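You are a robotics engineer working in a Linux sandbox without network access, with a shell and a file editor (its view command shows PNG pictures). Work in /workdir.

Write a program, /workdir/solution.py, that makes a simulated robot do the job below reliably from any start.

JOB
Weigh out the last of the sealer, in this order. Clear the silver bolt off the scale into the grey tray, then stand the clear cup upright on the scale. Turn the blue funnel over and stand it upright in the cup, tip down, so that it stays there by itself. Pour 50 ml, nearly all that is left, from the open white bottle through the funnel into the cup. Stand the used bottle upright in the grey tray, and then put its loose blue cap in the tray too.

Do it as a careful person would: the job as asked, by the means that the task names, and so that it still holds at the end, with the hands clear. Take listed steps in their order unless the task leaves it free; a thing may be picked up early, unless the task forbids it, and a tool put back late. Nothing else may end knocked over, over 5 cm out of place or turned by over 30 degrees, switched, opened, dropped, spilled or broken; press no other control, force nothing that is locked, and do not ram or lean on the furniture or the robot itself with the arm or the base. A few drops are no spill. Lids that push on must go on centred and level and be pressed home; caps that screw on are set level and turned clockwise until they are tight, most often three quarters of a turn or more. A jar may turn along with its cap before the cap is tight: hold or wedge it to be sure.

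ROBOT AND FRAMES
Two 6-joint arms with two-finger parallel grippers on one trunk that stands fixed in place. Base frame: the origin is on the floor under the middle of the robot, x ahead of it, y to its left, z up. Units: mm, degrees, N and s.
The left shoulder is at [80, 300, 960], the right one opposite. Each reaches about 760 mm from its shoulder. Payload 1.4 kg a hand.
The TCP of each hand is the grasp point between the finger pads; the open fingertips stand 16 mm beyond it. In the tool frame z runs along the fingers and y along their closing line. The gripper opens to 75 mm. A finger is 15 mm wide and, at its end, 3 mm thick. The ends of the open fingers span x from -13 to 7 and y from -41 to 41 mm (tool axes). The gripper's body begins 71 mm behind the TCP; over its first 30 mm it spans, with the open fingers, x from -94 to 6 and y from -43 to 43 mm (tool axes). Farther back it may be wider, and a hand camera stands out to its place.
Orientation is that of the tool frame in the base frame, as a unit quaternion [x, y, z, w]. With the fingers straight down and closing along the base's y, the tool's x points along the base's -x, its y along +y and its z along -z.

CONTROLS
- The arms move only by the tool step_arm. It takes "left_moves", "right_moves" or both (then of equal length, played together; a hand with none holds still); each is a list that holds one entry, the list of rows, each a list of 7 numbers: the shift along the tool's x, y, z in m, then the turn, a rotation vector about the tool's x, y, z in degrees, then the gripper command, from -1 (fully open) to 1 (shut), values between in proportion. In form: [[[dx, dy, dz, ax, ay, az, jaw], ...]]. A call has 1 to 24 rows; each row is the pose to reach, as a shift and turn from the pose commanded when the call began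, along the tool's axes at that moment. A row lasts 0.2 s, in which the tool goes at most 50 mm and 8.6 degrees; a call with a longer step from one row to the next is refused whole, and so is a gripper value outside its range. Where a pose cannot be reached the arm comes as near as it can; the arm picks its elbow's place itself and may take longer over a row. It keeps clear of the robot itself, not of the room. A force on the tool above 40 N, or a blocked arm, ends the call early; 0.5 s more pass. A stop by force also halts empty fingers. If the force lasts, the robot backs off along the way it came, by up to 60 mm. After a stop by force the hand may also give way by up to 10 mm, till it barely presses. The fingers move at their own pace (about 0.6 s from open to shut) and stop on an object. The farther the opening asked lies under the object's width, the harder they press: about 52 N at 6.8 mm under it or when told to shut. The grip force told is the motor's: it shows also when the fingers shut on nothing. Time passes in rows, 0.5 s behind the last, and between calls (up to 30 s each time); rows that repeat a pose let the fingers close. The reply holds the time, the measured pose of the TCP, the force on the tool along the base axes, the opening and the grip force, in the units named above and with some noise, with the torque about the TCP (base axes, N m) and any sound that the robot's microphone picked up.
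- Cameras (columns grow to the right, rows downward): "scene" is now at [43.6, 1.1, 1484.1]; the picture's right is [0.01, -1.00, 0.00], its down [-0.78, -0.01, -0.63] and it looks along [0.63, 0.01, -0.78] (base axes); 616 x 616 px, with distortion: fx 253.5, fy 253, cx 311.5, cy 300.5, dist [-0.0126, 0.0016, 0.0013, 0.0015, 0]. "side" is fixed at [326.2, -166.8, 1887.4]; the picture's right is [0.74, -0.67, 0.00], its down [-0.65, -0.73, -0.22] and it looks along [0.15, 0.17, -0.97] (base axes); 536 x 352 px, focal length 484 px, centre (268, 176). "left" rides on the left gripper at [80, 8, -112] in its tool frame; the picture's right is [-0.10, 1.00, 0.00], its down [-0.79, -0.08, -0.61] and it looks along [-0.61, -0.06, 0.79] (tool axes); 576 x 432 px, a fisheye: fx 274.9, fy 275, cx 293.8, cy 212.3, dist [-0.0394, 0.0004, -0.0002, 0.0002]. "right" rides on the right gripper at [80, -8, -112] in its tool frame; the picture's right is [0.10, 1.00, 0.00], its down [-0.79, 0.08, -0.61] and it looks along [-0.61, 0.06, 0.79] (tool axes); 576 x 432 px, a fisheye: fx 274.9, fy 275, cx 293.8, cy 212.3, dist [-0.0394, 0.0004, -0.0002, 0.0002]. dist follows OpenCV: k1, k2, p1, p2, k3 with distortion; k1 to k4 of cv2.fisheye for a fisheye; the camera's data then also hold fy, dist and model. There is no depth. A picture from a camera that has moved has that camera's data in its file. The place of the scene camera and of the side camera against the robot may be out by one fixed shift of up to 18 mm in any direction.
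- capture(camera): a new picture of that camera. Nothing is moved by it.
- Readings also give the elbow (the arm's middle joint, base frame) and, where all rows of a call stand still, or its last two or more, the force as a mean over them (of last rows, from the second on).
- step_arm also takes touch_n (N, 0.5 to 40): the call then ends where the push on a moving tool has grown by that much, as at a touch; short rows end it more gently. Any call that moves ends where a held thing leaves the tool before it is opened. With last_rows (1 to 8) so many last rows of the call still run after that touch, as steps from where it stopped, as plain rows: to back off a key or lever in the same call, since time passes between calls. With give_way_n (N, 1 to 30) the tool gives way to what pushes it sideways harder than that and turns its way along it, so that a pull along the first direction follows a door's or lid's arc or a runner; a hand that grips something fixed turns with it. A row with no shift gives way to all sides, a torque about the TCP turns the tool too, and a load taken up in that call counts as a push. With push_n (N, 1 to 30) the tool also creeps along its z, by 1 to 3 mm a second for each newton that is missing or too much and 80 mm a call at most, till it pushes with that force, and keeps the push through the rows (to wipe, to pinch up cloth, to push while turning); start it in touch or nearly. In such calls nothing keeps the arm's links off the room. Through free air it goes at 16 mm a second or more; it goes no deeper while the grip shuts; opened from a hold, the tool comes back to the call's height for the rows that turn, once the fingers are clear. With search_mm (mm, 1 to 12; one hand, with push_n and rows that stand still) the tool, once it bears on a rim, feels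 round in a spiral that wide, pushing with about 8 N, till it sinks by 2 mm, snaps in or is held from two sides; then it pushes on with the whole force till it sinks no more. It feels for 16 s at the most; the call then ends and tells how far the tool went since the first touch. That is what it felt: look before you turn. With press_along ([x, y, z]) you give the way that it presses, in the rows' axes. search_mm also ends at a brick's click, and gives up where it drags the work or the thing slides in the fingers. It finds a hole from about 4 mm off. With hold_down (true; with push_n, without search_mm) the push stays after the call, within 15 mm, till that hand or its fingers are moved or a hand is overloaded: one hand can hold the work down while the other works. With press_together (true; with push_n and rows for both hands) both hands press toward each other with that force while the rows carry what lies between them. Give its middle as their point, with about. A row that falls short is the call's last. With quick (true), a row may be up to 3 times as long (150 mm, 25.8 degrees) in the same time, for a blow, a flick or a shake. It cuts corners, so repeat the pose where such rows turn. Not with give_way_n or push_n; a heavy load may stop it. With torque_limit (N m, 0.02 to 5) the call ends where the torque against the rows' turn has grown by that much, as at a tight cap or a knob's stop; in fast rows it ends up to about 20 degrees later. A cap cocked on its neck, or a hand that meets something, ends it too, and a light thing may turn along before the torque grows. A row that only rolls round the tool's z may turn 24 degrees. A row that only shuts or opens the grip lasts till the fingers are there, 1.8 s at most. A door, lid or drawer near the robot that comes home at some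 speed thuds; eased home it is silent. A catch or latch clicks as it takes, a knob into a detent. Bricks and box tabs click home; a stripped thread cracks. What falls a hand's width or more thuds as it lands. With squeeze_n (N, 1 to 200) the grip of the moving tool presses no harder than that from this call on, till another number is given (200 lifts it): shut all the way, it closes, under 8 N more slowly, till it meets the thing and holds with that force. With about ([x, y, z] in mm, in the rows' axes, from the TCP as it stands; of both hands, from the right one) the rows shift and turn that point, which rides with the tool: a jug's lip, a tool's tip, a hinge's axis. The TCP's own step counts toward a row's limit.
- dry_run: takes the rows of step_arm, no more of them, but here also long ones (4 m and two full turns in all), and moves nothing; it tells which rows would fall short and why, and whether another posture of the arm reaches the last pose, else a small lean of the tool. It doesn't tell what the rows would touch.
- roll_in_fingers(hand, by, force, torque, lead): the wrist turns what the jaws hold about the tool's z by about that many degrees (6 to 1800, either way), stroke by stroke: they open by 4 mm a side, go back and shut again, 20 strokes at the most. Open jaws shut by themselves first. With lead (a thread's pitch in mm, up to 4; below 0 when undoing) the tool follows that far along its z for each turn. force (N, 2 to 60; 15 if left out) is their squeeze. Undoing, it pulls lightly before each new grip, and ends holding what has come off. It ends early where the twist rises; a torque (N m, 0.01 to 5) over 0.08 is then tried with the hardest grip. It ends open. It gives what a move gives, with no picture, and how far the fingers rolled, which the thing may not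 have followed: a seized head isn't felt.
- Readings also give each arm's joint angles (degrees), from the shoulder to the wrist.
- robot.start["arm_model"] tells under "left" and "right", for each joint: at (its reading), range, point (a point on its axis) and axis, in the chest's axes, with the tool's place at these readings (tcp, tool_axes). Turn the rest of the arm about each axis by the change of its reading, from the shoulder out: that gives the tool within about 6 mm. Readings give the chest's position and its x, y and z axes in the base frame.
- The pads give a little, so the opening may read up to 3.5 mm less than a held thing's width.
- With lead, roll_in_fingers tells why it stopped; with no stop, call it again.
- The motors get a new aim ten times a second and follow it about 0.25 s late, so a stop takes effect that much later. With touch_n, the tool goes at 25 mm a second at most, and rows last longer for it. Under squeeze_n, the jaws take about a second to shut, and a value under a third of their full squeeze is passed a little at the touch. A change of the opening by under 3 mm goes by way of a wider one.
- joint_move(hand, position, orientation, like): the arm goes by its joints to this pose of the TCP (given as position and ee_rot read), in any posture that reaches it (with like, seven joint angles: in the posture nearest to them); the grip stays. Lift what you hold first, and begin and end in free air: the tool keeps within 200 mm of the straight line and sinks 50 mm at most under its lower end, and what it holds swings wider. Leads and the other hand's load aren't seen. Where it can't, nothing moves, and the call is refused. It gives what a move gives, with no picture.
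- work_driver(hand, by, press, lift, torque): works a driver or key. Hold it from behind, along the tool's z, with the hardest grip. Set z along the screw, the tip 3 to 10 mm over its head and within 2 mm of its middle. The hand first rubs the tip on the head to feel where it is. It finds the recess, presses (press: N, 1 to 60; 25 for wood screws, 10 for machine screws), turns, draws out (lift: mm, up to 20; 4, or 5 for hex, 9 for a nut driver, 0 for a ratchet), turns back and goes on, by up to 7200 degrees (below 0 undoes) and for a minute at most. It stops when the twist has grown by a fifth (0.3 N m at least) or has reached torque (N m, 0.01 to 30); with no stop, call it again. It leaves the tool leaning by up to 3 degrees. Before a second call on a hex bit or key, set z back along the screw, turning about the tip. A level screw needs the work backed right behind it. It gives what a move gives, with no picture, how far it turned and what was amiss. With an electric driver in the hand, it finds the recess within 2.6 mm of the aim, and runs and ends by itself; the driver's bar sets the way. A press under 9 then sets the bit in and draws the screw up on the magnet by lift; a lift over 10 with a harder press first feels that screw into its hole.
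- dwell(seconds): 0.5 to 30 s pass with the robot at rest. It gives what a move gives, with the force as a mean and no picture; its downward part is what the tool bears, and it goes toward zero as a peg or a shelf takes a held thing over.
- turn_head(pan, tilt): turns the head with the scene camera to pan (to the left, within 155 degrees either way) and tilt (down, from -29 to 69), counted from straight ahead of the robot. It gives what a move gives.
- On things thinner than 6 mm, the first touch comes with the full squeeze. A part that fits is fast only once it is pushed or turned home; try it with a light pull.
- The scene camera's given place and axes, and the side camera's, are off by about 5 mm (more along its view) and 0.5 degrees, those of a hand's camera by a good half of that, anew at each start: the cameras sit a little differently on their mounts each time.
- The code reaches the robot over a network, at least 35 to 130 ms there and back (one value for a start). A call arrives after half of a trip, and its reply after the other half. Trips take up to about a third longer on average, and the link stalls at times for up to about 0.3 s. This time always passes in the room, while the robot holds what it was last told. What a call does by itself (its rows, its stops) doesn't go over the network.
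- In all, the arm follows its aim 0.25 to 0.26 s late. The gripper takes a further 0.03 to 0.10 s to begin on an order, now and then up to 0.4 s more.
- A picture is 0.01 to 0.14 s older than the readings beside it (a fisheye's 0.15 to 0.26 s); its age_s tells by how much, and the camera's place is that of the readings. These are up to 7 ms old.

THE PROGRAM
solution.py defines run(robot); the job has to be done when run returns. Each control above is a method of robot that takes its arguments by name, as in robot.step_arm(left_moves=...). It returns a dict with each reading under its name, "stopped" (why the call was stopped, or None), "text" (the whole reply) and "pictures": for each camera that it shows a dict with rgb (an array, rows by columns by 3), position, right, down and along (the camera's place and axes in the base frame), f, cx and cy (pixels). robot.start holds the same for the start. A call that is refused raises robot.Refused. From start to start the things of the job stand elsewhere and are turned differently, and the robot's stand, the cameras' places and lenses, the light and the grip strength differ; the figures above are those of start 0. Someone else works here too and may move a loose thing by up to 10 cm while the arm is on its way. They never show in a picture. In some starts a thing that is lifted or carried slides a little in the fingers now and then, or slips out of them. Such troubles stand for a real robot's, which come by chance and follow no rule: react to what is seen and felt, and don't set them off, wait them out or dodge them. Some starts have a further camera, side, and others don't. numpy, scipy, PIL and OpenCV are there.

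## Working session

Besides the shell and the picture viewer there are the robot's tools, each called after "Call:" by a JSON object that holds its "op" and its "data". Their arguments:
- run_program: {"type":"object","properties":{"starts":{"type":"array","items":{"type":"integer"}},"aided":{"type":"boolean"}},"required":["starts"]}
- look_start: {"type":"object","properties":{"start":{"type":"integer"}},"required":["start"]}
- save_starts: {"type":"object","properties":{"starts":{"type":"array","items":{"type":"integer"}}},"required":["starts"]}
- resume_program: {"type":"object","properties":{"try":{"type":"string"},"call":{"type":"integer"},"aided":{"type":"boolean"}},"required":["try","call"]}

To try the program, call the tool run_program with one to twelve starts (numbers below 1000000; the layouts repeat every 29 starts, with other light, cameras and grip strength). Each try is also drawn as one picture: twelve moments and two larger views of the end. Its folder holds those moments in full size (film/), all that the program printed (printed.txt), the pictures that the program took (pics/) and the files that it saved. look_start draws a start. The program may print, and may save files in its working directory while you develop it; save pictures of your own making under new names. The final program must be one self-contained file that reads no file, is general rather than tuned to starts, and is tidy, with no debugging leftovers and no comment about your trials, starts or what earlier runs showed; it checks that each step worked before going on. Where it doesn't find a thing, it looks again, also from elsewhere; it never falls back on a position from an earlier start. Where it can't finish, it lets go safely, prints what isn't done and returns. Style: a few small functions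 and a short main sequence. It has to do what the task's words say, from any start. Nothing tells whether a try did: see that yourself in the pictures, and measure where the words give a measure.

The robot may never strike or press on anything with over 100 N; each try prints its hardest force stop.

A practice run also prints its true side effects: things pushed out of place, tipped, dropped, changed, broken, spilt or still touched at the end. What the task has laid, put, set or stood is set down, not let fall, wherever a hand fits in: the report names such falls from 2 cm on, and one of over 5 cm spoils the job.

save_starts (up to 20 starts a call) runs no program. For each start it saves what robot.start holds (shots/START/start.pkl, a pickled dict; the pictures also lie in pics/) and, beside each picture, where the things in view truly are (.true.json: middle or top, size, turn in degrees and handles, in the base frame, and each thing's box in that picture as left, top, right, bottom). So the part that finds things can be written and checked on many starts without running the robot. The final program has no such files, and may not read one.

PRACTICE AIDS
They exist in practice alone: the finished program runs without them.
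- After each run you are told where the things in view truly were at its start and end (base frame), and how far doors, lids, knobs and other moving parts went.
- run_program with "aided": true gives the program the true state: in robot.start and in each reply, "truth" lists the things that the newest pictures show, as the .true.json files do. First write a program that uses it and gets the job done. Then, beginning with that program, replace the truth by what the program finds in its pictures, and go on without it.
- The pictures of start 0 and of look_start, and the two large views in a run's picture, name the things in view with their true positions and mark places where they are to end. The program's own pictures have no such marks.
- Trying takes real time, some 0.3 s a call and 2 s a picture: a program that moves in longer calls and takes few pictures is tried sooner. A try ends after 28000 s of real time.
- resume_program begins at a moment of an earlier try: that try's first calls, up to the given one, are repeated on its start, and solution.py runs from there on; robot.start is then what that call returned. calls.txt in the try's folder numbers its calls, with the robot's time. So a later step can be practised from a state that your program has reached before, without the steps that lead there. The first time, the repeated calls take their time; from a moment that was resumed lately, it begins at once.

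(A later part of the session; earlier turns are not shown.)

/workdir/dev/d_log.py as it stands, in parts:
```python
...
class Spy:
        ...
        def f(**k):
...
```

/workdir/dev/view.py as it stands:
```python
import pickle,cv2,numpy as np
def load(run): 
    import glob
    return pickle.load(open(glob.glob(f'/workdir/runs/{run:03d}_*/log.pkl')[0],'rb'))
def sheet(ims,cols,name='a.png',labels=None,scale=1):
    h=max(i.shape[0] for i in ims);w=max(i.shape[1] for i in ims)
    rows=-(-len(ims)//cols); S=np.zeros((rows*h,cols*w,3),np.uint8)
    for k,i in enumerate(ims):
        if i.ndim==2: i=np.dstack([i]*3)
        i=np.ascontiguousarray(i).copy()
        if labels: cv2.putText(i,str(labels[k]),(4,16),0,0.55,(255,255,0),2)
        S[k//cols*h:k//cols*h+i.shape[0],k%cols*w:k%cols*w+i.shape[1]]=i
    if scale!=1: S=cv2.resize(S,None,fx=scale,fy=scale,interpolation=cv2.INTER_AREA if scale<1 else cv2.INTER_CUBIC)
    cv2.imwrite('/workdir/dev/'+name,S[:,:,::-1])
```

```bash
cd /workdir; grep -rn -i -E "densit|DOSE|g/ml|GRAMS" --include=*.py . | grep -v "^./dev/p[0-9]" | grep -v "grams" | cut -c1-170 | head -20; head -c 1500 runs/008_start3/printed.txt; echo; cat dev/x_pour.py; head -c 1200 runs/007_start3/printed.txt
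```

```text
./solution.py:1081:    """Tip the bottle step by step, in ever smaller steps, till the scale has gained the dose."""
./solution.py:1094:            if bench.poured >= DOSE - 1 or tilt(bottle.T) > 122:
./solution.py:1096:            by = np.clip((DOSE - bench.poured) / 7, .7, 3)
./solution.py:1104:DOSE = 50
./solution.py:1115:             (f"pour {DOSE} ml", pour, bench.poured >= DOSE - 2),
./dev/old2/p6_task.py:305:    """Tip the bottle step by step, in ever smaller steps, till the scale has gained the dose."""
./dev/old2/p6_task.py:318:            if bench.poured >= DOSE - 1 or tilt(bottle.T) > 122:
./dev/old2/p6_task.py:320:            by = np.clip((DOSE - bench.poured) / 7, .7, 3)
./dev/old2/p6_task.py:328:DOSE = 50
./dev/old2/p6_task.py:339:             (f"pour {DOSE} ml", pour, bench.poured >= DOSE - 2),
./runs/010_start40/solution.py:1081:    """Tip the bottle step by step, in ever smaller steps, till the scale has gained the dose."""
./runs/010_start40/solution.py:1094:            if bench.poured >= DOSE - 1 or tilt(bottle.T) > 122:
./runs/010_start40/solution.py:1096:            by = np.clip((DOSE - bench.poured) / 7, .7, 3)
./runs/010_start40/solution.py:1104:DOSE = 50
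./runs/010_start40/solution.py:1115:             (f"pour {DOSE} ml", pour, bench.poured >= DOSE - 2),
./runs/010_start37/solution.py:1081:    """Tip the bottle step by step, in ever smaller steps, till the scale has gained the dose."""
./runs/010_start37/solution.py:1094:            if bench.poured >= DOSE - 1 or tilt(bottle.T) > 122:
./runs/010_start37/solution.py:1096:            by = np.clip((DOSE - bench.poured) / 7, .7, 3)
./runs/010_start37/solution.py:1104:DOSE = 50
./runs/010_start37/solution.py:1115:             (f"pour {DOSE} ml", pour, bench.poured >= DOSE - 2),
[163] look r err [6.2 4.  0.8] [ 0.6 -1.1 -0.7] gap 74.8 sca 0.71/0.4 (3 -2 -0); tra 0.69/0.1 (7 -6 1); fun 0.35/1.0 (5 -12 3) t174/172; bot 0.49/0.5 (5 5 0); cup 0.25/0.9 (3 -2 0)
[166] look r err [7.2 6.7 1.8] [ 1.1 -1.8 -1.2] gap 74.8 sca 0.53/0.4 (3 -2 -0); tra 0.66/0.4 (8 -6 1); fun 0.20/0.5 (4 -12 3) t174/172; bot 0.53/1.0 (6 4 0); cup 0.25/0.6 (3 -2 0)
[170] look r err [6.3 4.2 2.4] [ 1.1 -1.5 -1.2] gap 74.8 sca 0.53/0.4 (3 -2 -0); tra 0.68/0.3 (8 -6 1); fun 0.07/0.2 (4 -12 3) t174/172; bot 0.55/0.5 (6 4 0); cup 0.29/0.5 (3 -2 0)
[177] que: [0.0, 0.01, 0.03]
right_finger_gap: 64.1
right_gripper_force: 29.6
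right_joint angles: [31.9, -6.5, 0.0, 133.3, -14.8, 155.6, -114.6]
right_elbow: [52.1, -305.0, 1222.0]
chest position: [0.0, 0.1, 960.0]
chest axes: [[1.0, 0.0, 0.0], [0.0, 1.0, 0.0], [0.0, 0.0, 1.0]]
head pan, tilt: [0.1, 55.0] 125.51488249412311
[177] end cpu 3


def xpour(bench):
    left, arm = bench.arms
    for a in bench.arms: a.checked_at, a.width = a.reading, 0
    bolt.T = resting(bolt, (578, -325), -5)
    search(funnel, [bench.overview(), bench.look(left)], [middle(cup)])
    pick(bench, arm, bottle, tray_spots(arm, bottle))
    bench.look(arm)
    level, height = plan_pour(arm)
    print("pour", bearing(level[:, 2]) - arm.heading(middle(funnel)), height)
    height = 90
    arm.travel(tipped(arm, tip(level, -25), height + 45))
    bench.look(arm, funnel)
    dump_state(bench, 'tipping')
    arm.settle(tipped(arm, tip(level, -2), height), 2)
    bench.look(arm)
    for by in [3, 1.5] + [1] * 16 + [2, 2, 2, 3, 4]:
        arm.glide(tipped(arm, tip((arm.target @ inv(arm.grip))[:3, :3], by), height))
        bench.look(arm)
        if by == 1: bench.robot.dwell(seconds=1); arm.view()
    arm.glide(tipped(arm, tip(level, -2), height))
    arm.glide(tipped(arm, tip(level, -25), height + 45))
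[163] look l err [ 4.2 -0.7 -2.6] [-0.9  2.   1.2] gap 45.5 sca 0.41/1.0; tra 0.72/1.0 (7 -6 1); fun 0.41/0.6 (5 -13 3) t174/172; bot 0.50/1.0 (4 3 0); cap 0.27/1.0 (3 -0 -0); cup 0.19/0.8 (3 -1 0); bol 0.22/0.6 (14 27 -2)
[166] look r err [3.1 0.6 1.7] [-0.6 -1.8 -0.3] gap 74.8 sca 0.62/0.4 (2 -1 -0); tra 0.93/0.1 (7 -6 1); fun 0.46/1.0 (8 -9 -3) t172/172; bot 0.50/0.5 (3 2 0); cup 0.26/0.8 (4 -2 0)
[169] look r err [4.5 1.5 1.5] [-0.5 -1.7 -0.5] gap 74.8 sca 0.62/0.4 (2 -1 -0); tra 0.60/0.4 (7 -6 1); fun 0.34/0.4 (7 -9 -3) t172/172; bot 0.48/1.0 (3 2 0); cup 0.25/0.9 (4 -2 0)
[172] look r err [4.3 2.1 2.1] [-0.1 -1.2 -0.7] gap 74.8 sca 0.52/0.4 (2 -1 -0); tra 0.66/0.3 (7 -6 1); fun 0.19/0.3 (7 -9 -3) t172/172; bot 0.60/0.5 (4 1 0); cup 0.19/0.6 (4 -2 0)
[180] look r err [5.2 1.4 3.7] [ 1.  -1.  -0.9] gap 64.3 sca 0.60/0.4 (2 -2 -0); tra 0.61/0.3 (7 -6 1); fun 0.24/0.4 (7 -9 -3) t172/172; bot 0.54/0.4 (5 -0 3) t3/2; cup 0.17/0.6 (4 -2 0)
[180] pour 59.99999999999999 55
[183] look r err [ 4.4 -4.1 -0.9] [-0.9  1.1  0.2] gap 64.3 sca 0.84/0.8 (3 -2 -0); fun 0.61/0.5 (5 -9 -3) t172/172; bot 0.58/0.4 (2 -3 3) t66/67; cup 0.80/0.7 (4 -2 0)
[183] == tipping cpu 5
[187] look r err [ 6.3 
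```

View /workdir/runs/008_start3/film.png

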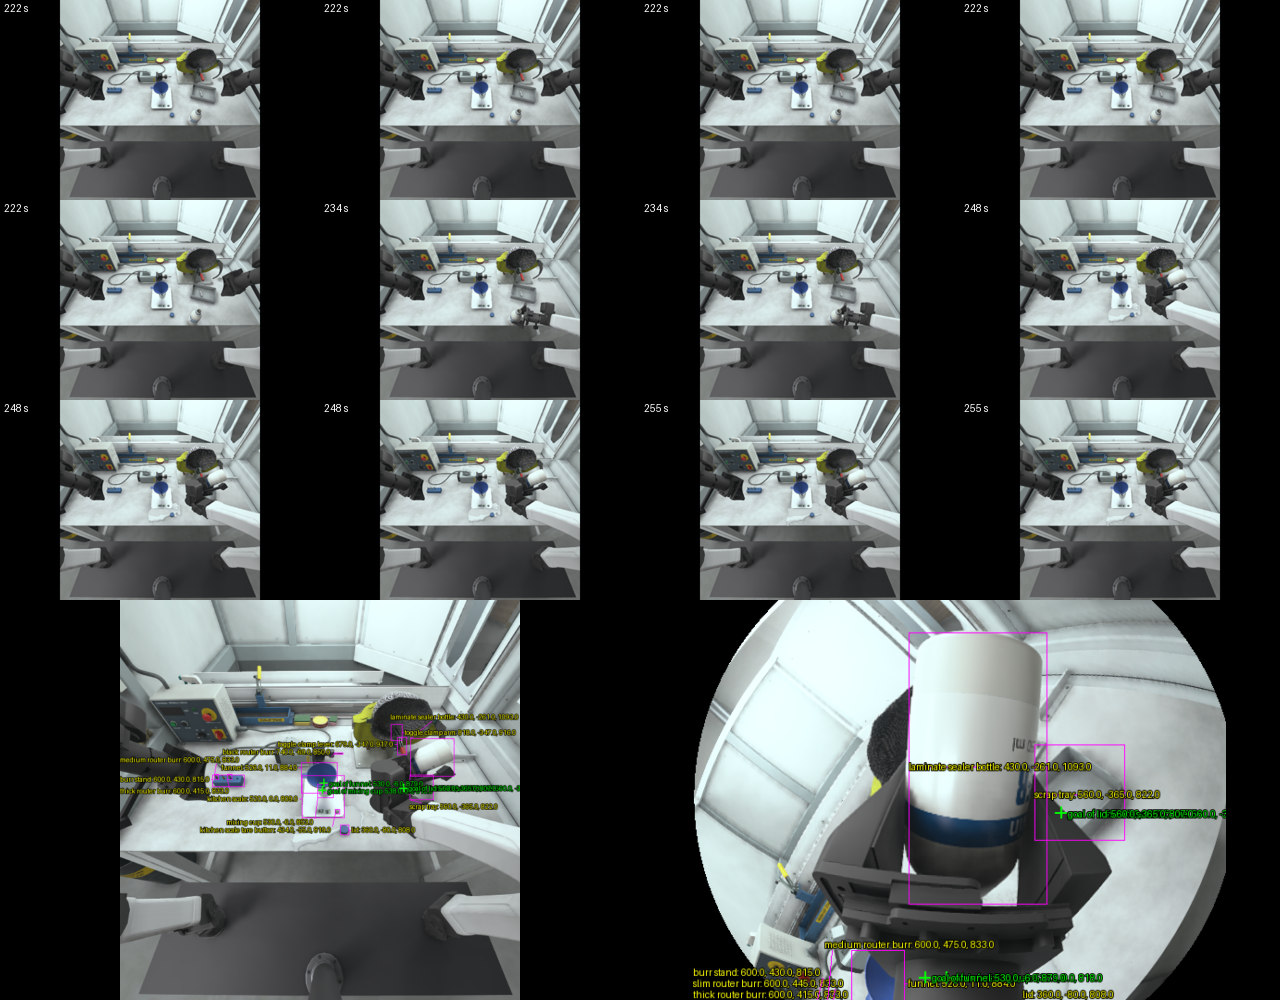

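```bash
cd /workdir; ls runs/007_start3/pics | grep png | tail -32 | tr '\n' ' '; cd dev; python3 - <<'EOF'
import glob,cv2
from view import sheet
fs=sorted(glob.glob('/workdir/runs/007_start3/pics/*.png'))
fs=[fs[i] for i in (4,-12,-6,-5,-3,-1)]
sheet([cv2.imread(f)[:,:,::-1] for f in fs],3,labels=[f[-14:] for f in fs],scale=.9)
EOF
```

```text
248_right.png 251_right.png 254_right.png 257_right.png 261_right.png 264_right.png 267_right.png 270_right.png 273_right.png 276_right.png 280_right.png 283_right.png 286_right.png 289_right.png 292_right.png 295_right.png 299_right.png 302_right.png 305_right.png 308_right.png 311_right.png 314_right.png 317_right.png 321_right.png 324_right.png 327_right.png 330_right.png 333_right.png 336_right.png 339_right.png 345_right.png 352_right.png 
```

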